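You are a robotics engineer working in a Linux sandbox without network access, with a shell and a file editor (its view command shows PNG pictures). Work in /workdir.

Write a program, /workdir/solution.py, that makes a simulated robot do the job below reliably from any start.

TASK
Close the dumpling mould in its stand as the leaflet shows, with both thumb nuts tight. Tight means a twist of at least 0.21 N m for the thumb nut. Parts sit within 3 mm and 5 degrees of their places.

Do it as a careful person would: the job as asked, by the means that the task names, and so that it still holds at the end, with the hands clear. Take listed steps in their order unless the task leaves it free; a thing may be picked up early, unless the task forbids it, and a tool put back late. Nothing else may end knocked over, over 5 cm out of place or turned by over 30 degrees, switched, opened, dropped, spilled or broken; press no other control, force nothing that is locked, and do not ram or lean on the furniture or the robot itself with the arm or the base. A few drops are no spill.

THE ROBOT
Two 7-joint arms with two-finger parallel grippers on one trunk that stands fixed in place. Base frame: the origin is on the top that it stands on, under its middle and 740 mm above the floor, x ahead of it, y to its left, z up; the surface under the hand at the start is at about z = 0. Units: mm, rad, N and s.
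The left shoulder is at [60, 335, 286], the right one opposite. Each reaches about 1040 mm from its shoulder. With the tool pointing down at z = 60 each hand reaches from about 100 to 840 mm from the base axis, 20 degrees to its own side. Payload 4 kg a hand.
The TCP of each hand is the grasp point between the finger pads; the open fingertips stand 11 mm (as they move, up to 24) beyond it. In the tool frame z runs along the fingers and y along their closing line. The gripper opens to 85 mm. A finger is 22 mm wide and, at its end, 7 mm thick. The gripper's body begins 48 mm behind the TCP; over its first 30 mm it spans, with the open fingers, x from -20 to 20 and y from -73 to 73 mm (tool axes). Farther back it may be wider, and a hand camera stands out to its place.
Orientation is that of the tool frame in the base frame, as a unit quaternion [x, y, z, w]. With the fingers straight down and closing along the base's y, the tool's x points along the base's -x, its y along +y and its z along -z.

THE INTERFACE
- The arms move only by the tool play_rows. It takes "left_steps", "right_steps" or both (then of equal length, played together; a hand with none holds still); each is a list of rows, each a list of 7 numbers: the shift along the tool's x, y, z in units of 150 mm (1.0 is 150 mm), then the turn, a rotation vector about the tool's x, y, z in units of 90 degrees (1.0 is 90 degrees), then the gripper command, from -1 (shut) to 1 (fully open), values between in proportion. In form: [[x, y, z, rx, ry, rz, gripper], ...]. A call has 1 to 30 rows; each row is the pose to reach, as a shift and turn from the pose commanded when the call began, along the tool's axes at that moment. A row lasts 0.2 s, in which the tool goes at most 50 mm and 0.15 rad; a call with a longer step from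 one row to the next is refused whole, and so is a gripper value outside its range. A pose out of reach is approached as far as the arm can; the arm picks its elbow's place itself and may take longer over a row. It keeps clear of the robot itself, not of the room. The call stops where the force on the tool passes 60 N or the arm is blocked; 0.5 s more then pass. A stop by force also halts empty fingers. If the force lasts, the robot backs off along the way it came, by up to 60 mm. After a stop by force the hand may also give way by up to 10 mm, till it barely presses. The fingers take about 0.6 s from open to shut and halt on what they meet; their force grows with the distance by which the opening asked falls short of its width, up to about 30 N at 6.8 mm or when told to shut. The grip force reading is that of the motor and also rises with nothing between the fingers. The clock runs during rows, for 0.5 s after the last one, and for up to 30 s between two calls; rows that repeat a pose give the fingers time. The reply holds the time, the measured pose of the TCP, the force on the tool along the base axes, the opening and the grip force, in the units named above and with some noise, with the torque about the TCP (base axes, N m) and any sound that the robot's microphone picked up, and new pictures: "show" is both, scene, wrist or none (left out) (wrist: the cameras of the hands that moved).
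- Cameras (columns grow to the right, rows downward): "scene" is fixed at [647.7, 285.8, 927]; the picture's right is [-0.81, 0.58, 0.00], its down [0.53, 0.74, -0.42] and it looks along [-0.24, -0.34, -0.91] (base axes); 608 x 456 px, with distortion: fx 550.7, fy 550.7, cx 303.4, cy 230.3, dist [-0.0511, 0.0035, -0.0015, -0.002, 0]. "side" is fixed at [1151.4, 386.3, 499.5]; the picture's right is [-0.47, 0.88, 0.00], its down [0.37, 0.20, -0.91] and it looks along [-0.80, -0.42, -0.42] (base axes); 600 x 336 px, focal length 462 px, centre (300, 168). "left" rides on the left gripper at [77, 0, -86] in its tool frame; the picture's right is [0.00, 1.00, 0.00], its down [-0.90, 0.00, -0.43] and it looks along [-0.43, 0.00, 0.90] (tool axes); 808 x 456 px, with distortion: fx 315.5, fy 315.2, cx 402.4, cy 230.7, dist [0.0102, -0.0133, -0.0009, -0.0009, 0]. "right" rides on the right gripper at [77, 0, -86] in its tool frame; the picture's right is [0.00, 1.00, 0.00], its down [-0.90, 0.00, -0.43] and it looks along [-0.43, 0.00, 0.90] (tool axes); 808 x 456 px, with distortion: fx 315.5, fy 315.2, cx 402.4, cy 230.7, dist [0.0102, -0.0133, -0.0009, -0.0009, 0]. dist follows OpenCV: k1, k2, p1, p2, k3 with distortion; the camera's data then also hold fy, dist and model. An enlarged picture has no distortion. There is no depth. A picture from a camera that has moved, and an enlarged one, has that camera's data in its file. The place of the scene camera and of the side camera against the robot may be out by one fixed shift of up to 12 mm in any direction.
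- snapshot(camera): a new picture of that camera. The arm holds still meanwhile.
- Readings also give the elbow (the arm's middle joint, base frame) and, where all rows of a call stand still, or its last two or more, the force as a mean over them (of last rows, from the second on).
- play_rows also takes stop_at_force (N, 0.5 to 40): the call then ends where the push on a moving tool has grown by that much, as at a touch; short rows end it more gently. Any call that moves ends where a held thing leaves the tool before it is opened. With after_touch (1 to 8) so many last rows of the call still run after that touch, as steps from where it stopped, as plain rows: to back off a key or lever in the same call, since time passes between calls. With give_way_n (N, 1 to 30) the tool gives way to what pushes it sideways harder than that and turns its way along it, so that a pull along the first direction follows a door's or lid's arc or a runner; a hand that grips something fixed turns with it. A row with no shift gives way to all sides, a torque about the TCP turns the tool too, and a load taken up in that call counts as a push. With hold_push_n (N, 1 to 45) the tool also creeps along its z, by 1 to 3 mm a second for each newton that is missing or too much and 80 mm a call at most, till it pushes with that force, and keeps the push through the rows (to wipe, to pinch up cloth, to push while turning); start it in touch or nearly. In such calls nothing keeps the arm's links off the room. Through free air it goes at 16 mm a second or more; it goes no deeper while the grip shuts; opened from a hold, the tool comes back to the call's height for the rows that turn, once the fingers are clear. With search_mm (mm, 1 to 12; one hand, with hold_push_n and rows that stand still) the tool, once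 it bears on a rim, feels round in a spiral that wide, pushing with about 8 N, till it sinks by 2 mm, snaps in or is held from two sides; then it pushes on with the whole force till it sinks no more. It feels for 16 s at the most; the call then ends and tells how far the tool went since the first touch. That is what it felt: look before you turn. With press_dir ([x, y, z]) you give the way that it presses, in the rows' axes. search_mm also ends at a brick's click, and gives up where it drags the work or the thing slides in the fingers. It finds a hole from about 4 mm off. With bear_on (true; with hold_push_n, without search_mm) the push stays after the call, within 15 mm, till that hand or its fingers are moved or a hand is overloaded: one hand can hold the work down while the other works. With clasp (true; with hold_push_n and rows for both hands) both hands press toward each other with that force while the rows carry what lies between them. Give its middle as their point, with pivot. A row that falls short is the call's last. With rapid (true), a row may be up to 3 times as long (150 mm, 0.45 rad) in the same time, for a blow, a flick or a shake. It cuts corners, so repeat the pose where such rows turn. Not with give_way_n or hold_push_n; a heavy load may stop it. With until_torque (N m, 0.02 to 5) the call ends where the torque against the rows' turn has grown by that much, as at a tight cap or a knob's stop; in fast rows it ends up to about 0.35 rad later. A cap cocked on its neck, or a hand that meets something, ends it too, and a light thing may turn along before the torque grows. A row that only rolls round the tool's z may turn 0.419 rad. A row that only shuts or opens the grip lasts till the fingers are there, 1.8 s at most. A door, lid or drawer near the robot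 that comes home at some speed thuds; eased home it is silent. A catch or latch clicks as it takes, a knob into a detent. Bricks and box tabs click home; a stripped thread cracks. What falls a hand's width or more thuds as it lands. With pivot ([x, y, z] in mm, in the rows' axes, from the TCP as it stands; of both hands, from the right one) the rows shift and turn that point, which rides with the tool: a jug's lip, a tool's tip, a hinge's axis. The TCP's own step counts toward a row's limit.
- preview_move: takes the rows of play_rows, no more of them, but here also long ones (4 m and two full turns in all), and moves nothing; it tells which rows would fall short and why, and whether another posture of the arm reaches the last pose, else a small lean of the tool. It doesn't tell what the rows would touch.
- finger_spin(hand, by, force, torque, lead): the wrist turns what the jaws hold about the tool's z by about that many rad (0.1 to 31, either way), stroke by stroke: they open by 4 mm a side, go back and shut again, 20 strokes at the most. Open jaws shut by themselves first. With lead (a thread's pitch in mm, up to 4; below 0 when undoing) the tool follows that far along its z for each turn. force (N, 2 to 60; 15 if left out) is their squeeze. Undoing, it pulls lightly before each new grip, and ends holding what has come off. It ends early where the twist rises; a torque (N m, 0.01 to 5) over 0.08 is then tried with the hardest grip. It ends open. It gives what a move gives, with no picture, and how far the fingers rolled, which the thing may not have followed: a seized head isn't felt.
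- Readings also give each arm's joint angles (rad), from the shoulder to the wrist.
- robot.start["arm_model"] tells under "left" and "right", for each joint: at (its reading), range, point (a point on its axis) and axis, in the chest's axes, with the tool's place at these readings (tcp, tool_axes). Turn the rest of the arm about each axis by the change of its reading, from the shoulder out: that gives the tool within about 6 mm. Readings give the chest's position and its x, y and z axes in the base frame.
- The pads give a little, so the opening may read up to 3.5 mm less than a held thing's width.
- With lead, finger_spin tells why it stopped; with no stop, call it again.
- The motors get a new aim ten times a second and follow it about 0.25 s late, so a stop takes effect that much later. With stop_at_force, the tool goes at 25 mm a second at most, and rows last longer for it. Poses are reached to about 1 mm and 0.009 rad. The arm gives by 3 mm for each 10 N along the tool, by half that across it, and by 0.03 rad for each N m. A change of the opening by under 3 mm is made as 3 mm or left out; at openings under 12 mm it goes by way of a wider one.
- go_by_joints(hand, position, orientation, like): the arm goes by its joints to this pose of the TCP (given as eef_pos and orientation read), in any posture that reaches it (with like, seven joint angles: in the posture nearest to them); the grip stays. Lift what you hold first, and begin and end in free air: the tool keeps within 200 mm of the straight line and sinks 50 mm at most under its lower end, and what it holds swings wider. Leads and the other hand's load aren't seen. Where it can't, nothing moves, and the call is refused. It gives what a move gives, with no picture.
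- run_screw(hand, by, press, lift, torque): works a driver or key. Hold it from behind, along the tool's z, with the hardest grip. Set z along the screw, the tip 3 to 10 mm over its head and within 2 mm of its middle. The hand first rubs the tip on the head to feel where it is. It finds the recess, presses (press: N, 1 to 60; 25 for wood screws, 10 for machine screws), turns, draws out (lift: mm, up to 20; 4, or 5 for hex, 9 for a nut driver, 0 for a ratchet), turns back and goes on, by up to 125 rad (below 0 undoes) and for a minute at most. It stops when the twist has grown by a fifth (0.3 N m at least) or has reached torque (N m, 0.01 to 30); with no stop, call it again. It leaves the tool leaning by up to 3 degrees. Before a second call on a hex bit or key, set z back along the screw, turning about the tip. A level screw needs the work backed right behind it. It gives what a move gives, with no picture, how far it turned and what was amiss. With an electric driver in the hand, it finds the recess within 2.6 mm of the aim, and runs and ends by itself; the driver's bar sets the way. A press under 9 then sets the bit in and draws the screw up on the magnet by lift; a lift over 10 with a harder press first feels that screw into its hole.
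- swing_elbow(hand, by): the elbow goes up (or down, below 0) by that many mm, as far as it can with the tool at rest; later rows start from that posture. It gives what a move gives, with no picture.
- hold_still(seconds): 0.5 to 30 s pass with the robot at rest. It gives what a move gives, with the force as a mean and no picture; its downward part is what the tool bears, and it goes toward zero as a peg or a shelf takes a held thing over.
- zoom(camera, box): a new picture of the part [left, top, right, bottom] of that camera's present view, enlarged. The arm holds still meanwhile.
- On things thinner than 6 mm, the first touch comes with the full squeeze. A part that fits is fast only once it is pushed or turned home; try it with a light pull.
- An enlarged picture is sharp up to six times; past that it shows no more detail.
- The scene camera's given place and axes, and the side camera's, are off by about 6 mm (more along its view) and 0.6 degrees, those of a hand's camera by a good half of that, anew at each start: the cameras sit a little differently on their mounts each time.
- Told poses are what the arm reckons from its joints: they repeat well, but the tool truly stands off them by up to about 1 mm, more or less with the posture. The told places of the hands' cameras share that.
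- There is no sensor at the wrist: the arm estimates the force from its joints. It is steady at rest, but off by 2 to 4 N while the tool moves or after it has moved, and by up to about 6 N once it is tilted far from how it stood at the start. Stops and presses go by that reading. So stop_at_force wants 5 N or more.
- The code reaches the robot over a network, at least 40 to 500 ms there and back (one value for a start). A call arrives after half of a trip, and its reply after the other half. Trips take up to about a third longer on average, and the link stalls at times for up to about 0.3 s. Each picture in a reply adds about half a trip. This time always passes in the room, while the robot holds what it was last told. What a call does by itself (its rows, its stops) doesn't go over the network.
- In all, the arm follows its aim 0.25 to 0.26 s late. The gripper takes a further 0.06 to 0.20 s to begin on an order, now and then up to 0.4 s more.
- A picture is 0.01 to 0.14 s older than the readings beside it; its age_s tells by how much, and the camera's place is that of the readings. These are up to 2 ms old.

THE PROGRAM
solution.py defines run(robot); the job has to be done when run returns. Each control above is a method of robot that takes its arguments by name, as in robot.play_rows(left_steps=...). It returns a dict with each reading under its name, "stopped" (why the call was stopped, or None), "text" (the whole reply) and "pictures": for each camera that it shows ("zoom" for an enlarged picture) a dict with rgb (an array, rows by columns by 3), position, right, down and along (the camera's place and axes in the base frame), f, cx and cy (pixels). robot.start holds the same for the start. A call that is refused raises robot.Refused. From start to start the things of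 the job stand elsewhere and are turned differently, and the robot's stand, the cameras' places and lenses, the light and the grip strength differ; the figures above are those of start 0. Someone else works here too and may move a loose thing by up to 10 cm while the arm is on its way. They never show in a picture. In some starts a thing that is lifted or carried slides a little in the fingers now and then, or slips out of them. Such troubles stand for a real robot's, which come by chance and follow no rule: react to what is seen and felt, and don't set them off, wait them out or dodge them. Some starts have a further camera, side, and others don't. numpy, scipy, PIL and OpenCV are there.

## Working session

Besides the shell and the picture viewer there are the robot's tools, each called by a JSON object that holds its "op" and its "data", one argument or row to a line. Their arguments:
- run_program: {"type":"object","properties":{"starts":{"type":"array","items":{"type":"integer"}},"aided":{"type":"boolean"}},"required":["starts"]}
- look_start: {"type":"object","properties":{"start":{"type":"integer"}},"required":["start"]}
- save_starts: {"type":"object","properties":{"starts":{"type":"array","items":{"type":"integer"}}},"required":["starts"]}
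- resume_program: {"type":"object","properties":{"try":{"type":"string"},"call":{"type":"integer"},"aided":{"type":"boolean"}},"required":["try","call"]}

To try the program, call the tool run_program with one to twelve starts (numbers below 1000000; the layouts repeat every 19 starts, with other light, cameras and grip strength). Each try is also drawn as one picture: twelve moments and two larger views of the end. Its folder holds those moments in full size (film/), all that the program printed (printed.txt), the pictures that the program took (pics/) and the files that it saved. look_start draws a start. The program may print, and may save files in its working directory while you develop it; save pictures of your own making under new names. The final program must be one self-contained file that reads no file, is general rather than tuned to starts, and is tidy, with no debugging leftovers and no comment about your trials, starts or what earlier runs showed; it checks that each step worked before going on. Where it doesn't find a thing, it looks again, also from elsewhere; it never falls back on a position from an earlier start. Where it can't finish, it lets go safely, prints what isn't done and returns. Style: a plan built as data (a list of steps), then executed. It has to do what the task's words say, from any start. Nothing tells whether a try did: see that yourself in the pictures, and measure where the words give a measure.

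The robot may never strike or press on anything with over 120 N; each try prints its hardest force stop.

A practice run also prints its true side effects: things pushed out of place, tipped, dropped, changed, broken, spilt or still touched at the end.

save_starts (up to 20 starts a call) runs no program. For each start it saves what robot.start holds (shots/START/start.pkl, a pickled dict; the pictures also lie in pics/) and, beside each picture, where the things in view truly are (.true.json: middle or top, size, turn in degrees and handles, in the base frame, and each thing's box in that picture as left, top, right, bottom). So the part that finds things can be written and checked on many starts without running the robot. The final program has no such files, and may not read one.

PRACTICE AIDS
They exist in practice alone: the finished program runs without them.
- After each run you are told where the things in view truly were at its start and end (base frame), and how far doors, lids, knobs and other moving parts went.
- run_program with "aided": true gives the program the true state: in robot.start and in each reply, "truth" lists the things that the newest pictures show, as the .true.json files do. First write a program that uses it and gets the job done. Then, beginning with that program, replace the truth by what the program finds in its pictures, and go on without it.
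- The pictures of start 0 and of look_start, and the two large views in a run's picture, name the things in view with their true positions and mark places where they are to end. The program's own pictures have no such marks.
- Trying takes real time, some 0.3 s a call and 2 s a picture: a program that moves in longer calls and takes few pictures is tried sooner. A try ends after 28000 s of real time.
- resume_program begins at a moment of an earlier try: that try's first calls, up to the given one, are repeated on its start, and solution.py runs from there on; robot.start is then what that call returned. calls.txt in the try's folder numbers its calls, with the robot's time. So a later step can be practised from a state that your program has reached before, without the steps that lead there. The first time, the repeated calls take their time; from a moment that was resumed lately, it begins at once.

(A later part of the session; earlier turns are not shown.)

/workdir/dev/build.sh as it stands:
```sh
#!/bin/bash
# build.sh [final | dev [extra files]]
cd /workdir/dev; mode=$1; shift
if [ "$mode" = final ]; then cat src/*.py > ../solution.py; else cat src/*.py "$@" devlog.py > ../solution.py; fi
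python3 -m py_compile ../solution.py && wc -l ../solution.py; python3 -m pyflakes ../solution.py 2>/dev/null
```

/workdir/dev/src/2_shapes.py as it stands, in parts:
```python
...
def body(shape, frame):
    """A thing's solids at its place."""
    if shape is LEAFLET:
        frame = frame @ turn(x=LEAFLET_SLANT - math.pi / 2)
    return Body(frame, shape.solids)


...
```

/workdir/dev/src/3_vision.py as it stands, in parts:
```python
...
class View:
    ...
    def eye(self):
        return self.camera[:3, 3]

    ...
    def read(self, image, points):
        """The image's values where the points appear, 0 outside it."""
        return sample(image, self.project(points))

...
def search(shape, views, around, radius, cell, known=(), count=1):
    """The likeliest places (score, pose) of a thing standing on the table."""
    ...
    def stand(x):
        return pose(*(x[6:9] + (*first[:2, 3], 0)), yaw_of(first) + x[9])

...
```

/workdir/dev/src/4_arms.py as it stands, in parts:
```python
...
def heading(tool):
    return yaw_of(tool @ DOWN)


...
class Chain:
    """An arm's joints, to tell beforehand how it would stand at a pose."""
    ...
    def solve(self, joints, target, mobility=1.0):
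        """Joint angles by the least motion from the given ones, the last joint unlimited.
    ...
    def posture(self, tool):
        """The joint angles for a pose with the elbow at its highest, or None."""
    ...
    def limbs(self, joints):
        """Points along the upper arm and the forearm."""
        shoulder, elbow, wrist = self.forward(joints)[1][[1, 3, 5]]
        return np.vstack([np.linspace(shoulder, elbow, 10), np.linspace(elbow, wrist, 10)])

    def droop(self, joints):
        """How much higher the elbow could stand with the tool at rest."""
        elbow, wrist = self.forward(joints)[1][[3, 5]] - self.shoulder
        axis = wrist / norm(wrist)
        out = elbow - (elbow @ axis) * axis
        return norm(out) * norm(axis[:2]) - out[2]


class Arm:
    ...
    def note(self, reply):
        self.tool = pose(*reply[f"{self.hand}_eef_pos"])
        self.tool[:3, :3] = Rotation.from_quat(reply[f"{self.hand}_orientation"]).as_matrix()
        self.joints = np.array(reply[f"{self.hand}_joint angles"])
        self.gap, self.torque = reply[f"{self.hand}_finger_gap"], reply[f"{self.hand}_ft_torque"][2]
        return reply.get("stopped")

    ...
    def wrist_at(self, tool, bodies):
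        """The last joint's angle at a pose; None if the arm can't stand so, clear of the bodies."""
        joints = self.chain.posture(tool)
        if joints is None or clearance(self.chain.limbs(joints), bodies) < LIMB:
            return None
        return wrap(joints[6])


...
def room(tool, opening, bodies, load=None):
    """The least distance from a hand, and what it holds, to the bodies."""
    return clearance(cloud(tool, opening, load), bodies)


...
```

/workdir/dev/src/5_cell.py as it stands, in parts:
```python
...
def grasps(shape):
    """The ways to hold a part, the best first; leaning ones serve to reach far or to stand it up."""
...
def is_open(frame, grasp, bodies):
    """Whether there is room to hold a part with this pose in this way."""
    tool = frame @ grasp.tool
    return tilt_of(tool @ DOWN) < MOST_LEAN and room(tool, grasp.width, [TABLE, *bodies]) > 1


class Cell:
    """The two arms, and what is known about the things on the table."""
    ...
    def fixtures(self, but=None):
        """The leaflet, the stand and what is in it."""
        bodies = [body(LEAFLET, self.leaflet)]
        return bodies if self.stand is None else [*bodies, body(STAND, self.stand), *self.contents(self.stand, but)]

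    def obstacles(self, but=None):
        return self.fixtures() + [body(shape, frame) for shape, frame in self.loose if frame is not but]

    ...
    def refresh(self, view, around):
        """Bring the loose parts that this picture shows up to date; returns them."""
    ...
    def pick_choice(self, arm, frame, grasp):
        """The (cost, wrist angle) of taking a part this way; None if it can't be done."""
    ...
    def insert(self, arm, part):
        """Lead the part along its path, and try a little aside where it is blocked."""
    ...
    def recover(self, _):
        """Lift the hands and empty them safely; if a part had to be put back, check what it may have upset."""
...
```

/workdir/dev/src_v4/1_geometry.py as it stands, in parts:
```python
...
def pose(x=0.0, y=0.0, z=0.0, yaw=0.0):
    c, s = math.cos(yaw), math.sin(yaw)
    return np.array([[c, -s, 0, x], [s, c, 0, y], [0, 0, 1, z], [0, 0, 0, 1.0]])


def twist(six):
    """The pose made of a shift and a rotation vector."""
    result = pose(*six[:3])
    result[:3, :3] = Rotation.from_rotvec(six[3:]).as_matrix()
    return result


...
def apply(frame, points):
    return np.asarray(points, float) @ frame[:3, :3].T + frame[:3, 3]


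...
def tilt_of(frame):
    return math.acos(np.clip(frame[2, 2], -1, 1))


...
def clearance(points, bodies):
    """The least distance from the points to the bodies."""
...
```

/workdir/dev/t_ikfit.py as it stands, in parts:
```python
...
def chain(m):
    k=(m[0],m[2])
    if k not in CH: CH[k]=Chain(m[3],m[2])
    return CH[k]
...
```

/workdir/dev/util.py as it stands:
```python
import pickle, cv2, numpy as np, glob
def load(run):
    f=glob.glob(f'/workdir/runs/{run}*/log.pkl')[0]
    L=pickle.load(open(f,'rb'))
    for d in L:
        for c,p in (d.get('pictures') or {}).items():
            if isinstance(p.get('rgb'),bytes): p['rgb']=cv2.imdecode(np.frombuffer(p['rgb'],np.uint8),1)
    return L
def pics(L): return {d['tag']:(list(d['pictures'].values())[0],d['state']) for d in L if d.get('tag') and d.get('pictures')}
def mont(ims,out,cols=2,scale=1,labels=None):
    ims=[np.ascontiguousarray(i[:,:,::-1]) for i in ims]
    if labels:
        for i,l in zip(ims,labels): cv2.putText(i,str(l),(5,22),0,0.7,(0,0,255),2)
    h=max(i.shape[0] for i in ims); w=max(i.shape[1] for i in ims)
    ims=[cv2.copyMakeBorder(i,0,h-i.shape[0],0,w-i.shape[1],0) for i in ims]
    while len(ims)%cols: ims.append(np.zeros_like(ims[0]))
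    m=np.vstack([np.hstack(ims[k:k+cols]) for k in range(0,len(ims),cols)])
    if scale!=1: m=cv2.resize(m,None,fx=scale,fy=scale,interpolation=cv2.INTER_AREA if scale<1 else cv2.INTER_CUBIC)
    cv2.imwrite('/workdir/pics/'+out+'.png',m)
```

{"op": "run_program", "data": {
  "starts": [0,1,2,231,232,234,237,238,239,240,242,246],
  "aided": true
}}

```text
start 0: the program ran to its end; ended at 777 s after 517 calls; force stops 0; side effects: none; picture: runs/028_start0/film.png
truly, at the start (base frame, mm): mould stand middle [545.0, 20.0, 41.0], turned 73.0 degrees; pink mould half middle [711.0, 18.0, 26.0], turned 73.0 degrees; blue mould half middle [402.0, 8.0, 26.0], turned -103.0 degrees; funnel plate middle [613.0, -150.0, 16.0], turned 179.0 degrees; thumb nut middle [355.0, -93.0, 9.0], turned -91.0 degrees; thumb nut middle [318.0, -29.0, 9.0], turned 61.0 degrees; leaflet middle [444.0, -324.0, 133.0], turned -176.0 degrees
truly, at the end (base frame, mm): mould stand middle [548.0, 18.0, 41.0], turned 75.0 degrees; pink mould half middle [544.0, 6.0, 40.0], turned 75.0 degrees; blue mould half middle [551.0, 30.0, 40.0], turned -105.0 degrees; funnel plate middle [548.0, 17.0, 82.0], turned -104.0 degrees; thumb nut middle [561.0, 68.0, 88.0], turned -76.0 degrees; thumb nut middle [535.0, -33.0, 88.0], turned 0.0 degrees
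Could not put the pink half in the stand: INJECTED drop of the pink half at [549.1  104.   145.4   73.07  12.03].
Could not put the pink half in the stand: the pink half has moved.
Could not slide the blue half down beside it: INJECTED drop of the blue half at [ 550.     32.4   124.   -107.41    0.34].
Could not lay the funnel plate on: INJECTED drop of the funnel plate at [559.3  -13.7  145.4  -31.69   0.23].
Could not start the first thumb nut: INJECTED drop of the thumb nut at [531.4  -30.1  129.7  -51.7    0.16].
Could not start the first thumb nut: INJECTED drop of the thumb nut at [461.   -30.1  144.6  -64.68   0.  ].
Could not start the second thumb nut: there is no way to take hold of the thumb nut by the blue half.
Could not start the second thumb nut: there is no way to take hold of the thumb nut by the blue half.
Could not start the second thumb nut: there is no way to take hold of the thumb nut by the blue half.
Could not start the second thumb nut: there is no way to take hold of the thumb nut by the blue half.
cpu 160 calls 517

start 1: the program ran to its end; ended at 705 s after 471 calls; force stops 0; side effects: mm nut0 was dropped, not set down; mm plate was dropped, not set down; picture: runs/028_start1/film.png
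truly, at the start (base frame, mm): mould stand middle [278.0, 51.0, 41.0], turned -109.0 degrees; pink mould half middle [247.0, 301.0, 26.0], turned -153.0 degrees; blue mould half middle [384.0, 194.0, 26.0], turned -72.0 degrees; funnel plate middle [345.0, 446.0, 16.0], turned 82.0 degrees; thumb nut middle [265.0, -204.0, 9.0], turned 109.0 degrees; thumb nut middle [456.0, 65.0, 9.0], turned 79.0 degrees; leaflet middle [627.0, 182.0, 133.0], turned -92.0 degrees
truly, at the end (base frame, mm): mould stand middle [278.0, 51.0, 41.0], turned -109.0 degrees; pink mould half middle [282.0, 63.0, 40.0], turned -109.0 degrees; blue mould half middle [274.0, 39.0, 40.0], turned 71.0 degrees; funnel plate middle [277.0, 51.0, 82.0], turned 71.0 degrees; thumb nut middle [261.0, 2.0, 88.0], turned 155.0 degrees; thumb nut middle [294.0, 101.0, 88.0], turned 5.0 degrees
Could not put the pink half in the stand: INJECTED drop of the pink half at [ 276.8    97.1   144.7  -114.81    0.11].
Could not slide the blue half down beside it: INJECTED drop of the blue half at [ 310.3    91.4   145.4  -156.1     0.23].
Could not lay the funnel plate on: INJECTED drop of the funnel plate at [296.6  159.   144.7  164.13   0.11].
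Could not start the second thumb nut: the left arm has no clear way to its goal.
Could not recover: INJECTED drop of the thumb nut at [ 308.9  -168.8    57.3    59.9     0.36].
Could not start the second thumb nut: INJECTED drop of the thumb nut at [ 279.3  -300.    145.3   121.18    0.23].
cpu 108 calls 471

start 2: the program ran to its end; ended at 431 s after 403 calls; force stops 0; side effects: none; picture: runs/028_start2/film.png
truly, at the start (base frame, mm): mould stand middle [272.0, 78.0, 41.0], turned 156.0 degrees; pink mould half middle [374.0, 215.0, 26.0], turned -143.0 degrees; blue mould half middle [460.0, -106.0, 26.0], turned 53.0 degrees; funnel plate middle [444.0, 397.0, 16.0], turned -167.0 degrees; thumb nut middle [468.0, 106.0, 9.0], turned -77.0 degrees; thumb nut middle [533.0, 36.0, 9.0], turned -175.0 degrees; leaflet middle [678.0, 132.0, 133.0], turned -92.0 degrees
truly, at the end (base frame, mm): mould stand middle [272.0, 78.0, 41.0], turned 156.0 degrees; pink mould half middle [283.0, 73.0, 40.0], turned 156.0 degrees; blue mould half middle [260.0, 82.0, 40.0], turned -24.0 degrees; funnel plate middle [317.0, 186.0, 16.0], turned 160.0 degrees; thumb nut middle [468.0, 106.0, 9.0], turned -77.0 degrees; thumb nut middle [533.0, 36.0, 9.0], turned -175.0 degrees
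Could not put the pink half in the stand: INJECTED drop of the pink half at [305.4  108.8  120.8  171.62   0.26].
Could not slide the blue half down beside it: INJECTED drop of the blue half at [258.7   82.8  124.2  156.35   0.57].
Could not lay the funnel plate on: INJECTED drop of the funnel plate at [271.9   77.3  132.7   66.49   0.36].
Could not lay the funnel plate on: there is no way to take hold of the funnel plate.
Could not lay the funnel plate on: there is no way to take hold of the funnel plate.
Could not lay the funnel plate on: there is no way to take hold of the funnel plate.
Could not lay the funnel plate on: there is no way to take hold of the funnel plate.
Could not lay the funnel plate on: there is no way to take hold of the funnel plate.
Could not lay the funnel plate on: there is no way to take hold of the funnel plate.
Could not lay the funnel plate on: there is no way to take hold of the funnel plate.
Could not lay the funnel plate on: there is no way to take hold of the funnel plate.
Could not lay the funnel plate on: there is no way to take hold of the funnel plate.
Could not lay the funnel plate on: there is no way to take hold of the funnel plate.
Could not lay the funnel plate on: there is no way to take hold of the funnel plate.
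Not done: lay the funnel plate on.
Not done: start the first thumb nut.
Not done: start the second thumb nut.
cpu 62 calls 403

start 231: the program ran to its end; ended at 555 s after 421 calls; force stops 0; side effects: none; picture: runs/028_start231/film.png
truly, at the start (base frame, mm): mould stand middle [460.0, 40.0, 41.0], turned -147.0 degrees; pink mould half middle [630.0, 107.0, 26.0], turned 120.0 degrees; blue mould half middle [224.0, -7.0, 26.0], turned 23.0 degrees; funnel plate middle [672.0, -104.0, 16.0], turned 26.0 degrees; thumb nut middle [279.0, -67.0, 9.0], turned -90.0 degrees; thumb nut middle [305.0, -186.0, 9.0], turned -116.0 degrees; leaflet middle [435.0, -339.0, 133.0], turned -179.0 degrees
truly, at the end (base frame, mm): mould stand middle [460.0, 40.0, 41.0], turned -147.0 degrees; pink mould half middle [470.0, 47.0, 40.0], turned -147.0 degrees; blue mould half middle [449.0, 33.0, 40.0], turned 33.0 degrees; funnel plate middle [547.0, -62.0, 16.0], turned 33.0 degrees; thumb nut middle [279.0, -67.0, 9.0], turned -90.0 degrees; thumb nut middle [305.0, -186.0, 9.0], turned -116.0 degrees
Could not slide the blue half down beside it: INJECTED drop of the blue half at [ 411.4    25.8   145.   -149.15    0.23].
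Could not lay the funnel plate on: INJECTED drop of the funnel plate at [460.7   38.9  131.7  123.18   0.11].
Could not lay the funnel plate on: the fingers missed the funnel plate.
Could not lay the funnel plate on: there is no way to take hold of the funnel plate.
Could not lay the funnel plate on: the fingers missed the funnel plate.
Could not lay the funnel plate on: there is no way to take hold of the funnel plate.
Could not lay the funnel plate on: there is no way to take hold of the funnel plate.
Could not lay the funnel plate on: there is no way to take hold of the funnel plate.
Could not lay the funnel plate on: the fingers missed the funnel plate.
Could not lay the funnel plate on: there is no way to take hold of the funnel plate.
Could not lay the funnel plate on: the fingers missed the funnel plate.
Could not lay the funnel plate on: the fingers missed the funnel plate.
Could not lay the funnel plate on: the fingers missed the funnel plate.
Not done: lay the funnel plate on.
Not done: start the first thumb nut.
Not done: start the second thumb nut.
cpu 59 calls 421

start 232: the program ran to its end; ended at 579 s after 384 calls; force stops 0; side effects: none; picture: runs/028_start232/film.png
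truly, at the start (base frame, mm): mould stand middle [515.0, 155.0, 41.0], turned 139.0 degrees; pink mould half middle [683.0, 20.0, 26.0], turned 117.0 degrees; blue mould half middle [444.0, -143.0, 26.0], turned -153.0 degrees; funnel plate middle [844.0, -68.0, 16.0], turned -123.0 degrees; thumb nut middle [519.0, -168.0, 9.0], turned -90.0 degrees; thumb nut middle [522.0, -120.0, 9.0], turned 0.0 degrees; leaflet middle [593.0, -321.0, 133.0], turned -177.0 degrees
truly, at the end (base frame, mm): mould stand middle [514.0, 155.0, 41.0], turned 139.0 degrees; pink mould half middle [524.0, 147.0, 40.0], turned 139.0 degrees; blue mould half middle [505.0, 164.0, 40.0], turned -41.0 degrees; funnel plate middle [515.0, 155.0, 82.0], turned -40.0 degrees; thumb nut middle [475.0, 189.0, 88.0], turned -96.0 degrees; thumb nut middle [554.0, 121.0, 88.0], turned 38.0 degrees
Could not put the pink half in the stand: INJECTED drop of the pink half at [523.3  148.5   83.4  139.4    0.16].
Could not put the pink half in the stand: the pink half has moved.
Could not put the pink half in the stand: the right arm was stopped: stopped in row 3 (right hand): the arm was blocked (upper arm on something outside); the commanded pose is now the measured one.
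Could not lay the funnel plate on: INJECTED drop of the funnel plate at [509.7  -29.7   65.6  131.59  24.13].
Could not start the first thumb nut: INJECTED drop of the thumb nut at [ 554.9   121.3   129.   -165.99    0.36].
Could not start the first thumb nut: INJECTED drop of the thumb nut at [421.1  -11.8  144.8   90.     7.62].
cpu 116 calls 384

start 234: the program ran to its end; ended at 551 s after 355 calls; force stops 0; side effects: none; picture: runs/028_start234/film.png
truly, at the start (base frame, mm): mould stand middle [365.0, -50.0, 41.0], turned 129.0 degrees; pink mould half middle [160.0, -61.0, 26.0], turned -90.0 degrees; blue mould half middle [560.0, 38.0, 26.0], turned 118.0 degrees; funnel plate middle [173.0, 107.0, 16.0], turned 121.0 degrees; thumb nut middle [586.0, -71.0, 9.0], turned 63.0 degrees; thumb nut middle [681.0, 36.0, 9.0], turned -4.0 degrees; leaflet middle [414.0, 334.0, 133.0], turned -1.0 degrees
truly, at the end (base frame, mm): mould stand middle [366.0, -50.0, 41.0], turned 129.0 degrees; pink mould half middle [373.0, -59.0, 40.0], turned 129.0 degrees; blue mould half middle [358.0, -40.0, 40.0], turned -51.0 degrees; funnel plate middle [365.0, -50.0, 82.0], turned 129.0 degrees; thumb nut middle [398.0, -90.0, 88.0], turned 20.0 degrees; thumb nut middle [333.0, -10.0, 88.0], turned 36.0 degrees
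Could not put the pink half in the stand: the pink half slipped out of the fingers.
Could not put the pink half in the stand: INJECTED drop of the pink half at [ 308.5   -63.2   105.4  -176.56    0.23].
Could not slide the blue half down beside it: INJECTED drop of the blue half at [ 519.7   150.3   144.4  -160.55    0.23].
Could not lay the funnel plate on: INJECTED drop of the funnel plate at [ 311.7    -5.7   144.9  -143.28    0.16].
Could not start the second thumb nut: INJECTED drop of the thumb nut at [448.3    6.5  144.1  172.89   0.34].
Could not start the second thumb nut: INJECTED drop of the thumb nut at [ 332.2    -9.    129.8  -175.76    0.26].
cpu 67 calls 355

start 237: the program ran to its end; ended at 412 s after 258 calls; force stops 0; side effects: none; picture: runs/028_start237/film.png
truly, at the start (base frame, mm): mould stand middle [271.0, 81.0, 41.0], turned 164.0 degrees; pink mould half middle [302.0, 207.0, 26.0], turned -164.0 degrees; blue mould half middle [489.0, -151.0, 26.0], turned 31.0 degrees; funnel plate middle [496.0, 289.0, 16.0], turned 84.0 degrees; thumb nut middle [428.0, 185.0, 9.0], turned -170.0 degrees; thumb nut middle [443.0, -38.0, 9.0], turned 107.0 degrees; leaflet middle [667.0, -11.0, 133.0], turned -90.0 degrees
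truly, at the end (base frame, mm): mould stand middle [271.0, 81.0, 41.0], turned 164.0 degrees; pink mould half middle [176.0, 8.0, 14.0], turned 160.0 degrees; blue mould half middle [489.0, -151.0, 26.0], turned 31.0 degrees; funnel plate middle [496.0, 289.0, 16.0], turned 84.0 degrees; thumb nut middle [428.0, 185.0, 9.0], turned -170.0 degrees; thumb nut middle [443.0, -38.0, 9.0], turned 107.0 degrees
Could not put the pink half in the stand: INJECTED drop of the pink half at [281.3   78.    83.3  163.9    0.26].
Could not put the pink half in the stand: there is no way to take hold of the pink half.
Could not put the pink half in the stand: there is no way to take hold of the pink half.
Could not put the pink half in the stand: there is no way to take hold of the pink half.
Could not put the pink half in the stand: there is no way to take hold of the pink half.
Could not put the pink half in the stand: there is no way to take hold of the pink half.
Could not put the pink half in the stand: there is no way to take hold of the pink half.
Could not put the pink half in the stand: there is no way to take hold of the pink half.
Could not put the pink half in the stand: there is no way to take hold of the pink half.
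Could not put the pink half in the stand: there is no way to take hold of the pink half.
Could not put the pink half in the stand: there is no way to take hold of the pink half.
Could not put the pink half in the stand: there is no way to take hold of the pink half.
Not done: put the pink half in the stand.
Not done: slide the blue half down beside it.
Not done: lay the funnel plate on.
Not done: start the first thumb nut.
Not done: start the second thumb nut.
cpu 130 calls 258

start 238: the program ran to its end; ended at 669 s after 443 calls; force stops 0; side effects: none; picture: runs/028_start238/film.png
truly, at the start (base frame, mm): mould stand middle [428.0, 92.0, 41.0], turned -29.0 degrees; pink mould half middle [592.0, 106.0, 26.0], turned 81.0 degrees; blue mould half middle [431.0, -102.0, 26.0], turned -47.0 degrees; funnel plate middle [787.0, 100.0, 16.0], turned -84.0 degrees; thumb nut middle [457.0, -32.0, 9.0], turned 179.0 degrees; thumb nut middle [232.0, 41.0, 9.0], turned 138.0 degrees; leaflet middle [511.0, -261.0, 133.0], turned 178.0 degrees
truly, at the end (base frame, mm): mould stand middle [427.0, 92.0, 41.0], turned -29.0 degrees; pink mould half middle [418.0, 98.0, 40.0], turned -29.0 degrees; blue mould half middle [440.0, 86.0, 40.0], turned 151.0 degrees; funnel plate middle [428.0, 92.0, 82.0], turned -29.0 degrees; thumb nut middle [382.0, 117.0, 88.0], turned 147.0 degrees; thumb nut middle [473.0, 67.0, 88.0], turned -144.0 degrees
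Could not put the pink half in the stand: INJECTED drop of the pink half at [417.1   99.4   83.5  150.68   0.11].
Could not slide the blue half down beside it: INJECTED drop of the blue half at [440.5   85.5  129.   150.82   0.26].
Could not slide the blue half down beside it: the right arm has no clear way to its goal.
Could not lay the funnel plate on: the funnel plate slipped out of the fingers.
Could not lay the funnel plate on: INJECTED drop of the funnel plate at [ 508.2   207.9   144.7  -125.27   12.02].
Could not start the first thumb nut: the thumb nut slipped out of the fingers.
Could not start the first thumb nut: INJECTED drop of the thumb nut at [444.4   -7.3  145.5  133.33   0.23].
Could not start the second thumb nut: INJECTED drop of the thumb nut at [384.8   59.5  145.8  174.84   0.16].
cpu 115 calls 443

start 239: the program ran to its end; ended at 680 s after 472 calls; force stops 0; side effects: none; picture: runs/028_start239/film.png
truly, at the start (base frame, mm): mould stand middle [390.0, 139.0, 41.0], turned 166.0 degrees; pink mould half middle [575.0, 71.0, 26.0], turned 105.0 degrees; blue mould half middle [511.0, -87.0, 26.0], turned 76.0 degrees; funnel plate middle [681.0, -78.0, 16.0], turned 150.0 degrees; thumb nut middle [282.0, -93.0, 9.0], turned -68.0 degrees; thumb nut middle [372.0, -115.0, 9.0], turned -54.0 degrees; leaflet middle [432.0, -275.0, 133.0], turned -174.0 degrees
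truly, at the end (base frame, mm): mould stand middle [390.0, 139.0, 41.0], turned 166.0 degrees; pink mould half middle [402.0, 136.0, 40.0], turned 165.0 degrees; blue mould half middle [377.0, 142.0, 40.0], turned -15.0 degrees; funnel plate middle [390.0, 139.0, 82.0], turned 166.0 degrees; thumb nut middle [339.0, 152.0, 88.0], turned -108.0 degrees; thumb nut middle [440.0, 126.0, 88.0], turned 104.0 degrees
Could not put the pink half in the stand: INJECTED drop of the pink half at [545.    81.1   75.7  115.73   0.16].
Could not put the pink half in the stand: the pink half slipped out of the fingers.
Could not slide the blue half down beside it: INJECTED drop of the blue half at [ 444.5    27.     73.8  -149.4     0.23].
Could not lay the funnel plate on: INJECTED drop of the funnel plate at [ 506.2    51.2   129.   -110.78    0.16].
Could not start the first thumb nut: INJECTED drop of the thumb nut at [ 440.3   126.2   129.8  -139.4     0.47].
Could not start the first thumb nut: the thumb nut has moved.
Could not start the first thumb nut: the thumb nut has moved.
Could not start the first thumb nut: the thumb nut has moved.
Could not start the first thumb nut: INJECTED drop of the thumb nut at [409.7  -55.1   86.3  -29.44  35.69].
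cpu 127 calls 472

start 240: the program ran to its end; ended at 525 s after 311 calls; force stops 0; side effects: none; picture: runs/028_start240/film.png
truly, at the start (base frame, mm): mould stand middle [325.0, 59.0, 41.0], turned 110.0 degrees; pink mould half middle [337.0, 204.0, 26.0], turned -144.0 degrees; blue mould half middle [480.0, -69.0, 26.0], turned -103.0 degrees; funnel plate middle [348.0, 405.0, 16.0], turned -17.0 degrees; thumb nut middle [486.0, 52.0, 9.0], turned 103.0 degrees; thumb nut middle [433.0, -234.0, 9.0], turned 80.0 degrees; leaflet middle [680.0, 150.0, 133.0], turned -87.0 degrees
truly, at the end (base frame, mm): mould stand middle [325.0, 59.0, 41.0], turned 110.0 degrees; pink mould half middle [329.0, 48.0, 40.0], turned 110.0 degrees; blue mould half middle [320.0, 71.0, 40.0], turned -70.0 degrees; funnel plate middle [325.0, 59.0, 82.0], turned -70.0 degrees; thumb nut middle [343.0, 10.0, 88.0], turned 14.0 degrees; thumb nut middle [307.0, 108.0, 88.0], turned 38.0 degrees
Could not slide the blue half down beside it: INJECTED drop of the blue half at [320.2   73.7  124.8  109.95   0.32].
Could not lay the funnel plate on: INJECTED drop of the funnel plate at [ 332.3   175.4   144.7  -142.3     0.41].
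Could not start the first thumb nut: INJECTED drop of the thumb nut at [342.6   10.6  129.   165.07   0.11].
Could not start the second thumb nut: INJECTED drop of the thumb nut at [376.4  -78.9   57.3  123.95   0.34].
cpu 55 calls 311

start 242: the program ran to its end; ended at 548 s after 448 calls; force stops 0; side effects: none; picture: runs/028_start242/film.png
truly, at the start (base frame, mm): mould stand middle [210.0, 36.0, 41.0], turned -67.0 degrees; pink mould half middle [163.0, 202.0, 26.0], turned -167.0 degrees; blue mould half middle [397.0, -141.0, 26.0], turned -27.0 degrees; funnel plate middle [433.0, 227.0, 16.0], turned 111.0 degrees; thumb nut middle [343.0, 140.0, 9.0], turned 57.0 degrees; thumb nut middle [463.0, -13.0, 9.0], turned 131.0 degrees; leaflet middle [631.0, -8.0, 133.0], turned -94.0 degrees; sealed release wax tub middle [670.0, 590.0, 40.0], turned -78.0 degrees
truly, at the end (base frame, mm): mould stand middle [205.0, 33.0, 41.0], turned -71.0 degrees; pink mould half middle [200.0, 44.0, 40.0], turned -71.0 degrees; blue mould half middle [209.0, 20.0, 40.0], turned 109.0 degrees; funnel plate middle [316.0, 77.0, 16.0], turned 105.0 degrees; thumb nut middle [343.0, 140.0, 9.0], turned 57.0 degrees; thumb nut middle [463.0, -13.0, 9.0], turned 131.0 degrees
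Could not slide the blue half down beside it: INJECTED drop of the blue half at [215.9   22.5  124.2  -67.16   0.26].
Could not slide the blue half down beside it: the blue half has moved.
Could not lay the funnel plate on: INJECTED drop of the funnel plate at [ 203.2    33.2   131.6  -161.      0.11].
Could not lay the funnel plate on: there is no way to take hold of the funnel plate.
Could not lay the funnel plate on: there is no way to take hold of the funnel plate.
Could not lay the funnel plate on: there is no way to take hold of the funnel plate.
Could not lay the funnel plate on: there is no way to take hold of the funnel plate.
Could not lay the funnel plate on: there is no way to take hold of the funnel plate.
Could not lay the funnel plate on: there is no way to take hold of the funnel plate.
Could not lay the funnel plate on: there is no way to take hold of the funnel plate.
Could not lay the funnel plate on: there is no way to take hold of the funnel plate.
Could not lay the funnel plate on: there is no way to take hold of the funnel plate.
Could not lay the funnel plate on: there is no way to take hold of the funnel plate.
Could not lay the funnel plate on: there is no way to take hold of the funnel plate.
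Not done: lay the funnel plate on.
Not done: start the first thumb nut.
Not done: start the second thumb nut.
cpu 71 calls 448

start 246: the program ran to its end; ended at 820 s after 490 calls; force stops 0; side effects: none; picture: runs/028_start246/film.png
truly, at the start (base frame, mm): mould stand middle [249.0, -24.0, 41.0], turned 149.0 degrees; pink mould half middle [392.0, 194.0, 26.0], turned 175.0 degrees; blue mould half middle [190.0, 176.0, 26.0], turned -2.0 degrees; funnel plate middle [475.0, 286.0, 16.0], turned -80.0 degrees; thumb nut middle [422.0, -138.0, 9.0], turned 154.0 degrees; thumb nut middle [490.0, 63.0, 9.0], turned 169.0 degrees; leaflet middle [693.0, 158.0, 133.0], turned -91.0 degrees
truly, at the end (base frame, mm): mould stand middle [249.0, -24.0, 41.0], turned 149.0 degrees; pink mould half middle [260.0, -30.0, 40.0], turned 149.0 degrees; blue mould half middle [238.0, -17.0, 40.0], turned -31.0 degrees; funnel plate middle [250.0, -26.0, 82.0], turned 149.0 degrees; thumb nut middle [294.0, -51.0, 88.0], turned 99.0 degrees; thumb nut middle [205.0, 2.0, 88.0], turned -18.0 degrees
Could not slide the blue half down beside it: INJECTED drop of the blue half at [236.7  -16.2  124.4  -31.58   0.36].
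Could not lay the funnel plate on: INJECTED drop of the funnel plate at [314.2   67.   145.    97.22   0.16].
Could not lay the funnel plate on: the funnel plate slipped out of the fingers.
Could not start the second thumb nut: INJECTED drop of the thumb nut at [ 203.7     3.3   128.6  -156.68    0.32].
Could not start the second thumb nut: INJECTED drop of the thumb nut at [301.5   86.4   62.4  117.64  12.14].
Could not start the second thumb nut: the thumb nut slipped out of the fingers.
Could not start the second thumb nut: the thumb nut slipped out of the fingers.
Could not start the second thumb nut: the thumb nut slipped out of the fingers.
cpu 144 calls 490
```

```bash
cd /workdir/runs; cat > ../dev/tr.sh <<'EOF'
#!/bin/bash
# tr.sh RUN pattern before after [exclude]
grep -n "" /workdir/runs/$1/trace.txt | grep -v "best_of\|refresh(\|recover(\|sight_\|Could not${5:+\\|$5}" | grep -m1 -B$3 -A$4 "$2" | cut -c1-${W:-200}
EOF
chmod +x ../dev/tr.sh; for r in 2 231 242; do echo == $r; grep -A1 "locate" 028_start$r/trace.txt | grep truth | tail -2 | cut -c1-150; done; ../dev/tr.sh 028_start232 "upper arm on" 12 8
```

```text
== 2
      truth [([317.0, 186.0, 16.0], 160.0, 180)] mine [320.6 184.5  31. ] up [ 0.  0. -1.]
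      truth [([317.0, 186.0, 16.0], 160.0, 180)] mine [319.6 184.5  30. ] up [-0. -0. -1.]
== 231
      truth [([547.0, -62.0, 16.0], 33.0, 180)] mine [547.92 -62.11  29.  ] up [-0. -0.  1.]
      truth [([547.0, -62.0, 16.0], 33.0, 180)] mine [546.98 -61.25  29.  ] up [-0.  0.  1.]
== 242
      truth [([316.0, 77.0, 16.0], 105.0, 180)] mine [315.4  75.7  30. ] up [ 0. -0. -1.]
      truth [([316.0, 77.0, 16.0], 105.0, 180)] mine [316.4  72.7  30. ] up [ 0. -0. -1.]
110:  [104 t139] reach(right) -> True at [466.4  106.3  144.8   49.18   0.11] q [ 0.95  0.82  0.26  1.16 -0.2   1.19 -2.97] droop 3 gap 69.9
111:    blot -> (0.70, [507.78 158.91  38.  ]) (0.1s)
112:    locate -> (0.93, [526.23 145.65  36.   138.41  90.  ]) (1.6s)
113:      truth [([505.0, 164.0, 36.0], 139.0, 71)] mine [506.78 162.91  36.  ] up [-0.75  0.66  0.  ]
114:  [105 t139] study(right, pink half, [511.78 158.91  20.  ]) -> [526.23 145.65  36.   138.41  90.  ] 
115:  [105 t139] reach(right) -> False at [466.4  106.3  144.8   49.18   0.11] q [ 0.95  0.82  0.26  1.16 -0.2   1.19 -2.97] droop 3 gap 69.9
116:  [108 t155] reach(right) -> True at [486.2  181.3   84.   -41.49  30.23] q [ 0.99  1.21 -0.39  0.69  0.86  1.52  1.09] droop 10 gap 70.5
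117:  [108 t155] approach(pink half, [526.23 145.65  36.   138.41  90.  ]) -> (right, Grasp([-14.9   0.   34.6 180.   60. ] w52 m18 c10.0), False) 
118:  [109 t155] check_unmoved(right, pink half, [526.23 145.65  36.   138.41  90.  ]) -> [526.23 145.65  36.   138.41  90.  ] 
119:  [111 t158] feel([500.35 168.62  50.9  -41.59  30.  ]) -> True err [-0.45 -0.12 -0.6 ] F [-0.7, -0.2, 2.1]
120:  [112 t158] check_unmoved(right, pink half, [526.23 145.65  36.   138.41  90.  ]) -> [526.23 145.65  36.   138.41  90.  ] 
121:  [114 t162] pick(right, pink half, [526.23 145.65  36.   138.41  90.  ], Grasp([-14.9   0.   34.6 180.   60. ] w52 m18 c10.0)) -> None at [492.6  175.1   74.9  -41.38  30.13] q [ 0.97  1.22 -0.42
122:      [117] STOPPED stopped in row 3 (right hand): the arm was blocked (upper arm on something outside); the commanded pose is now the measured one
123:  [117 t171] reach(right) !! the right arm was stopped: stopped in row 3 (right hand): the arm was blocked (upper arm on something outside); the commanded pose is now the measured one
124:  [117 t171] put_down(right) !! the right arm was stopped: stopped in row 3 (right hand): the arm was blocked (upper arm on something outside); the commanded pose is now the measured one
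125:  [117 t171] place(pink half) !! the right arm was stopped: stopped in row 3 (right hand): the arm was blocked (upper arm on something outside); the commanded pose is now the measured one
127:  [118 t172] feel([436.2   49.4   87.   -41.33  59.04]) -> True err [0.4 0.1 0.5] F [-1.8, 0.8, -3.5]
128:  [125 t184] reach(right) -> True at [431.4   50.2   65.4  -41.47  59.67] q [-0.09  1.46 -1.09  1.18  0.15  1.24  1.85] droop 111 gap 51.9
129:      [126] STOPPED stopped in row 10 (right hand): the arm was blocked (upper arm on something outside); the commanded pose is now the measured one
130:  [126 t187] feel([431.05  50.13  32.13 -41.38  59.8 ]) -> False err [10.55 -3.63 13.07] F [-1.3, -0.3, -0.6]
131:  [129 t192] put_down(right) -> None 
```

```bash
cd /workdir/dev; ./build.sh final; grep "find_leaflet" ../runs/028_start232/trace.txt; cat > t_limb.py <<'EOF'
import sys,re,glob; sys.path.insert(0,'/workdir'); import solution as S, numpy as np, pickle
np.set_printoptions(suppress=True,precision=2,linewidth=200)
f='/workdir/runs/'+sys.argv[1]; hand=sys.argv[2]; L={d['n']:d for d in pickle.load(open(f+'/log.pkl','rb'))}; st=pickle.load(open(f+'/start.pkl','rb'))
v=list(map(float,re.search(r'find_leaflet\(\) -> \[(.*?)\]',open(f+'/trace.txt').read())[1].split())); leaf=S.body(S.LEAFLET,S.pose(*v[:3],v[3]*S.DEG))
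ch=S.Chain(st,hand)
for n in range(int(sys.argv[3]),int(sys.argv[4])+1):
    d=L[n]; q=np.array(d['state'][hand+'_joint angles']); print(n,d['call'],q,d['state'][hand+'_eef_pos'],'elbow',d['state'][hand+'_elbow'],'clear',round(S.clearance(ch.limbs(q),[leaf])),'droop',round(ch.droop(q)),len(d['kw'].get(hand+'_steps',[])))
    if d['call']=='play_rows' and hand+'_steps' in d['kw'] and len(d['kw'][hand+'_steps'])>3:
        s=L[n-1]['state']; T=S.pose(*s[hand+'_eef_pos']); T[:3,:3]=S.Rotation.from_quat(s[hand+'_orientation']).as_matrix(); q=np.array(s[hand+'_joint angles']); out=[]
        for r in d['kw'][hand+'_steps']:
            q=ch.solve(q,T@S.twist(np.array(r[:6])*S.ROW_UNITS))
            if q is None: break
            out.append(round(S.clearance(ch.limbs(q),[leaf])))
        print('     predicted',out,q)
EOF
python3 t_limb.py 028_start232 right 114 127
```

```text
1711 ../solution.py
  [3 t0] find_leaflet() -> [ 592.  -228.     0.  -177.8    0. ] 
114 play_rows [ 0.97  1.22 -0.42  0.72  0.89  1.5   1.07] [492.6, 175.1, 74.9] elbow [288.2, -8.9, 434.9] clear 292 droop 12 4
     predicted [289, 290, 291, 291] [ 0.97  1.21 -0.42  0.72  0.9   1.5   1.07]
115 preview_move [ 0.97  1.22 -0.42  0.72  0.89  1.5   1.07] [492.6, 175.1, 74.9] elbow [288.2, -8.9, 434.9] clear 292 droop 12 23
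116 play_rows [-0.1   1.4  -1.13  1.27  0.26  1.18  1.74] [427.4, 43.9, 70.9] elbow [469.9, -380.9, 364.1] clear 78 droop 119 21
     predicted [293, 294, 291, 288, 284, 280, 276, 272, 269, 266, 263, 260, 258, 255, 238, 216, 194, 166, 138, 110, 79] [-0.1   1.39 -1.12  1.27  0.26  1.18  1.74]
117 play_rows [-0.1   1.44 -1.1   1.18  0.15  1.24  1.85] [436.2, 49.4, 75.0] elbow [474.0, -377.9, 344.9] clear 64 droop 111 3
118 play_rows [-0.1   1.42 -1.11  1.19  0.14  1.25  1.83] [436.6, 49.5, 87.5] elbow [473.0, -378.9, 353.2] clear 70 droop 111 4
     predicted [65, 67, 69, 69] [-0.1   1.42 -1.11  1.19  0.14  1.25  1.83]
119 play_rows [-0.11  1.33 -1.14  1.19  0.1   1.3   1.78] [436.0, 49.3, 145.5] elbow [463.8, -382.3, 390.1] clear 98 droop 110 3
120 preview_move [-0.11  1.33 -1.14  1.19  0.1   1.3   1.78] [436.0, 49.3, 145.5] elbow [463.8, -382.3, 390.1] clear 98 droop 110 23
121 play_rows [-0.1   1.39 -1.13  1.19  0.12  1.28  1.79] [431.2, 49.9, 118.0] elbow [470.1, -380.1, 368.2] clear 81 droop 113 21
     predicted [131, 165, 199, 224, 244, 259, 272, 284, 299, 317, 299, 284, 272, 259, 246, 234, 217, 192, 158, 127, 116] [-0.04  1.28 -0.9   1.2  -0.12  1.29  1.96]
122 play_rows [-0.09  1.46 -1.09  1.18  0.15  1.24  1.85] [431.5, 49.8, 66.1] elbow [475.1, -376.0, 336.0] clear 57 droop 111 3
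123 play_rows [-0.09  1.46 -1.09  1.18  0.15  1.25  1.85] [431.4, 49.8, 66.2] elbow [475.1, -376.0, 336.0] clear 57 droop 111 2
124 play_rows [-0.09  1.46 -1.09  1.18  0.15  1.24  1.85] [431.9, 49.9, 65.8] elbow [475.1, -376.0, 336.0] clear 57 droop 111 2
125 play_rows [-0.09  1.46 -1.09  1.18  0.15  1.24  1.85] [431.4, 50.2, 65.4] elbow [475.1, -376.0, 336.0] clear 57 droop 111 2
126 play_rows [-0.07  1.46 -1.02  1.15  0.12  1.23  1.93] [441.6, 46.5, 45.2] elbow [476.0, -367.0, 339.0] clear 62 droop 96 10
     predicted [55, 53, 52, 50, 48, 46, 45, 43, 41, 41] [-0.08  1.52 -1.07  1.16  0.17  1.22  1.88]
127 play_rows [-0.07  1.46 -1.02  1.15  0.12  1.23  1.93] [441.6, 46.5, 45.3] elbow [476.0, -367.0, 339.0] clear 62 droop 96 1
```

```bash
cd /workdir/dev; ./tr.sh 028_start237 "no way to take" 9 0; cat > t_grasp.py <<'EOF'
import sys,re,glob,collections; sys.path.insert(0,'/workdir'); import solution as S, numpy as np, pickle
np.set_printoptions(suppress=True,precision=2,linewidth=200)
def cell(run,n):
    f='/workdir/runs/'+run; L={d['n']:d for d in pickle.load(open(f+'/log.pkl','rb'))}; st=pickle.load(open(f+'/start.pkl','rb'))
    class R: start=st
    c=S.Cell(R,S.PARTS); tx=open(f+'/trace.txt').read()
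    v=list(map(float,re.search(r'find_leaflet\(\) -> \[(.*?)\]',tx)[1].split())); c.leaflet=S.pose(*v[:3],v[3]*S.DEG)
    for m in re.finditer(r'\[(\d+) t\d+\] sight_stand\(.*-> Fit\(\[(.*?)\]',tx):
        if int(m[1])<=n: v=list(map(float,m[2].split())); c.stand=S.pose(*v[:2],0,v[3]*S.DEG)
    for a in c.arms: a.note(L[n]['state']); a.aim=a.tool
    return c,L
def frame(mid,up,shape,side=(0,0,1)):
    z=np.array(up,float); z/=np.linalg.norm(z); x=np.array(side,float); x-=z*(x@z); x/=np.linalg.norm(x); F=np.eye(4); F[:3,:3]=np.c_[x,np.cross(z,x),z]; F[:3,3]=mid; return F@S.pose(*-shape.solids[0].middle)
def why(c,F,shape):
    C=collections.Counter(); ok=[]
    for g in S.grasps(shape):
        tool=F@g.tool
        if S.tilt_of(tool@S.DOWN)>S.MOST_LEAN: continue
        if not S.is_open(F,g,[]): C['table']+=1; continue
        if not S.is_open(F,g,c.obstacles(F)): C['things']+=1; continue
        for a in c.arms:
            if not S.is_open(F,g,a.neighbours): C['robot']+=1
            elif a.chain.posture(tool) is None: C['kin']+=1
            elif a.wrist_at(tool,c.obstacles(F)+a.neighbours) is None: C['limb']+=1
            elif not c.pick_choice(a,F,g): C['way']+=1
            else: C['ok']+=1; ok.append((a.hand,round(g.cost,1),round(S.tilt_of(tool@S.DOWN)/S.DEG)))
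    print(dict(C),ok[:8])
if __name__=='__main__':
    c,L=cell('028_start237',100)
    for s in (1,-1): why(c,frame((176,8,13),(np.cos(2.79),np.sin(2.79),0),S.PINK,(0,0,s)),S.PINK)
EOF
python3 t_grasp.py
```

```text
57:  [42 t49] inspect(left, pink half, [175.9   13.8    0.   179.92   0.  ]) -> None 
58:  [45 t53] reach(left) -> True at [246.5   13.6  145.6  179.77   0.11] q [ 0.54  0.45 -0.66  1.99  0.37  0.82 -1.41] droop 13 gap 70.0
59:  [48 t56] reach(left) -> True at [175.1  -56.4  144.3   90.08   0.16] q [ 0.6   0.67 -1.04  1.88  0.7   1.01 -0.38] droop 52 gap 70.0
60:  [52 t63] reach(left) -> True at [155.2   13.6  144.8   -0.11   0.11] q [ 0.54  0.48 -0.99  2.1   0.55  0.84  1.28] droop 28 gap 70.0
61:  [55 t67] reach(left) -> True at [176.4   83.7  144.6  -90.16   0.16] q [ 0.11  0.69 -1.5   2.26  0.84  1.02  2.6 ] droop 87 gap 70.0
62:    blot -> (0.93, [175.9   9.8   2. ]) (0.2s)
63:    locate -> (0.97, [152.41  16.54  13.   -19.63  90.  ]) (3.2s)
64:      truth [([176.0, 8.0, 14.0], 160.0, 90)] mine [176.9   7.8  13. ] up [ 0.94 -0.34  0.  ]
65:  [56 t67] study(left, pink half, [175.9  13.8  20. ]) -> [152.41  16.54  13.   -19.63  90.  ] 
66:  [56 t67] approach(pink half, [152.41  16.54  13.   -19.63  90.  ]) !! there is no way to take hold of the pink half
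{'table': 100, 'things': 32, 'robot': 324, 'way': 162, 'ok': 34} [('left', 19.6, 6), ('right', 19.6, 6), ('left', 20.0, 30), ('right', 20.0, 30), ('left', 20.0, 30), ('right', 20.0, 30), ('left', 20.4, 18), ('right', 20.4, 18)]
{'table': 100, 'things': 32, 'robot': 324, 'way': 162, 'ok': 34} [('left', 19.6, 6), ('right', 19.6, 6), ('left', 20.0, 30), ('right', 20.0, 30), ('left', 20.0, 30), ('right', 20.0, 30), ('left', 20.4, 18), ('right', 20.4, 18)]
```

```bash
cd /workdir/dev; cat > t_g2.py <<'EOF'
from t_grasp import *
c,L=cell('028_start237',56)
for s in (1,-1):
    F=frame((176.9,7.8,13),(.94,-.34,0),S.PINK,(0,0,s)); why(c,F,S.PINK)
    for g in S.grasps(S.PINK):
        tool=F@g.tool
        if S.is_open(F,g,[]) and g.margin==9 and abs(S.tilt_of(tool@S.DOWN))<.35 and abs(S.apply(S.inv(tool),[S.apply(F,(0,0,26))])[0,0])<1:
            way=[S.pose(z=up)@tool@S.pose(z=-back) for back,up in ((0,0),(19,0),(38,0),(38,25),(38,50))]
            print(round(g.cost,1),round(S.tilt_of(tool@S.DOWN)/S.DEG),round(S.heading(tool)/S.DEG),[[round(S.room(w,61,[b])) for w in way] for b in (c.arms[0].neighbours[0],c.fixtures()[1])])
print(c.stand[:2,3])
EOF
python3 t_g2.py; python3 - <<'EOF'
import sys; sys.path.insert(0,'/workdir/dev')
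from util import *
L=load('028_start237'); P=pics(L); print(list(P)[:30])
mont([P[n][0]['rgb'] for n in (46,49,53,56)],'a',cols=2,scale=.7,labels=[46,49,53,56])
EOF
```

```text
{'table': 100, 'way': 170, 'things': 32, 'ok': 26, 'robot': 324} [('left', 11.0, 30), ('right', 11.0, 30), ('left', 11.2, 42), ('right', 11.2, 42), ('left', 11.4, 42), ('right', 11.4, 42), ('left', 11.4, 42), ('right', 11.4, 42)]
16.6 18 160 [[27, 33, 43, 43, 43], [2, 11, 24, 39, 56]]
16.6 18 -20 [[-10, 4, 22, 43, 43], [2, 11, 24, 39, 56]]
17.2 6 160 [[7, 8, 22, 33, 35], [2, 14, 24, 40, 56]]
17.2 6 -20 [[-28, -11, 7, 32, 35], [2, 14, 24, 40, 56]]
17.6 18 160 [[28, 35, 43, 43, 43], [2, 14, 25, 42, 57]]
17.6 18 -20 [[-9, 7, 25, 43, 43], [2, 14, 25, 42, 57]]
17.8 6 160 [[-13, -10, 9, 12, 20], [2, 13, 25, 42, 58]]
17.8 6 -20 [[-46, -29, -10, 12, 16], [2, 13, 25, 42, 58]]
18.2 6 160 [[7, 9, 25, 34, 35], [2, 17, 25, 42, 58]]
18.2 6 -20 [[-25, -8, 10, 34, 35], [2, 17, 25, 42, 58]]
18.4 18 160 [[-29, -25, -15, -15, -15], [2, 10, 29, 46, 60]]
18.4 18 -20 [[-46, -46, -35, -18, -18], [2, 10, 29, 46, 60]]
18.8 6 160 [[-12, -7, 9, 13, 21], [2, 16, 27, 45, 59]]
18.8 6 -20 [[-45, -26, -7, 13, 15], [2, 16, 27, 45, 59]]
19.4 18 160 [[-27, -22, -14, -14, -14], [2, 13, 32, 49, 61]]
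19.4 18 -20 [[-46, -46, -33, -19, -19], [2, 13, 32, 49, 61]]
{'table': 100, 'way': 170, 'things': 32, 'ok': 26, 'robot': 324} [('left', 11.0, 30), ('right', 11.0, 30), ('left', 11.2, 42), ('right', 11.2, 42), ('left', 11.4, 42), ('right', 11.4, 42), ('left', 11.4, 42), ('right', 11.4, 42)]
16.6 18 -20 [[-10, 4, 22, 43, 43], [2, 11, 24, 39, 56]]
16.6 18 160 [[27, 33, 43, 43, 43], [2, 11, 24, 39, 56]]
17.2 6 -20 [[-28, -11, 7, 32, 35], [2, 14, 24, 40, 56]]
17.2 6 160 [[7, 8, 22, 33, 35], [2, 14, 24, 40, 56]]
17.6 18 -20 [[-9, 7, 25, 43, 43], [2, 14, 25, 42, 57]]
17.6 18 160 [[28, 35, 43, 43, 43], [2, 14, 25, 42, 57]]
17.8 6 -20 [[-46, -29, -10, 12, 16], [2, 13, 25, 42, 58]]
17.8 6 160 [[-13, -10, 9, 12, 20], [2, 13, 25, 42, 58]]
18.2 6 -20 [[-25, -8, 10, 34, 35], [2, 17, 25, 42, 58]]
18.2 6 160 [[7, 9, 25, 34, 35], [2, 17, 25, 42, 58]]
18.4 18 -20 [[-46, -46, -35, -18, -18], [2, 10, 29, 46, 60]]
18.4 18 160 [[-29, -25, -15, -15, -15], [2, 10, 29, 46, 60]]
18.8 6 -20 [[-45, -26, -7, 13, 15], [2, 16, 27, 45, 59]]
18.8 6 160 [[-12, -7, 9, 13, 21], [2, 16, 27, 45, 59]]
19.4 18 -20 [[-46, -46, -33, -19, -19], [2, 13, 32, 49, 61]]
19.4 18 160 [[-27, -22, -14, -14, -14], [2, 13, 32, 49, 61]]
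[271.81  81.89]
[1, 2, 3, 8, 11, 14, 17, 20, 23, 26, 35, 38, 39, 42, 46, 49, 53, 56, 60, 61, 64, 67, 70, 73, 76, 79, 80, 83, 86, 89]
```

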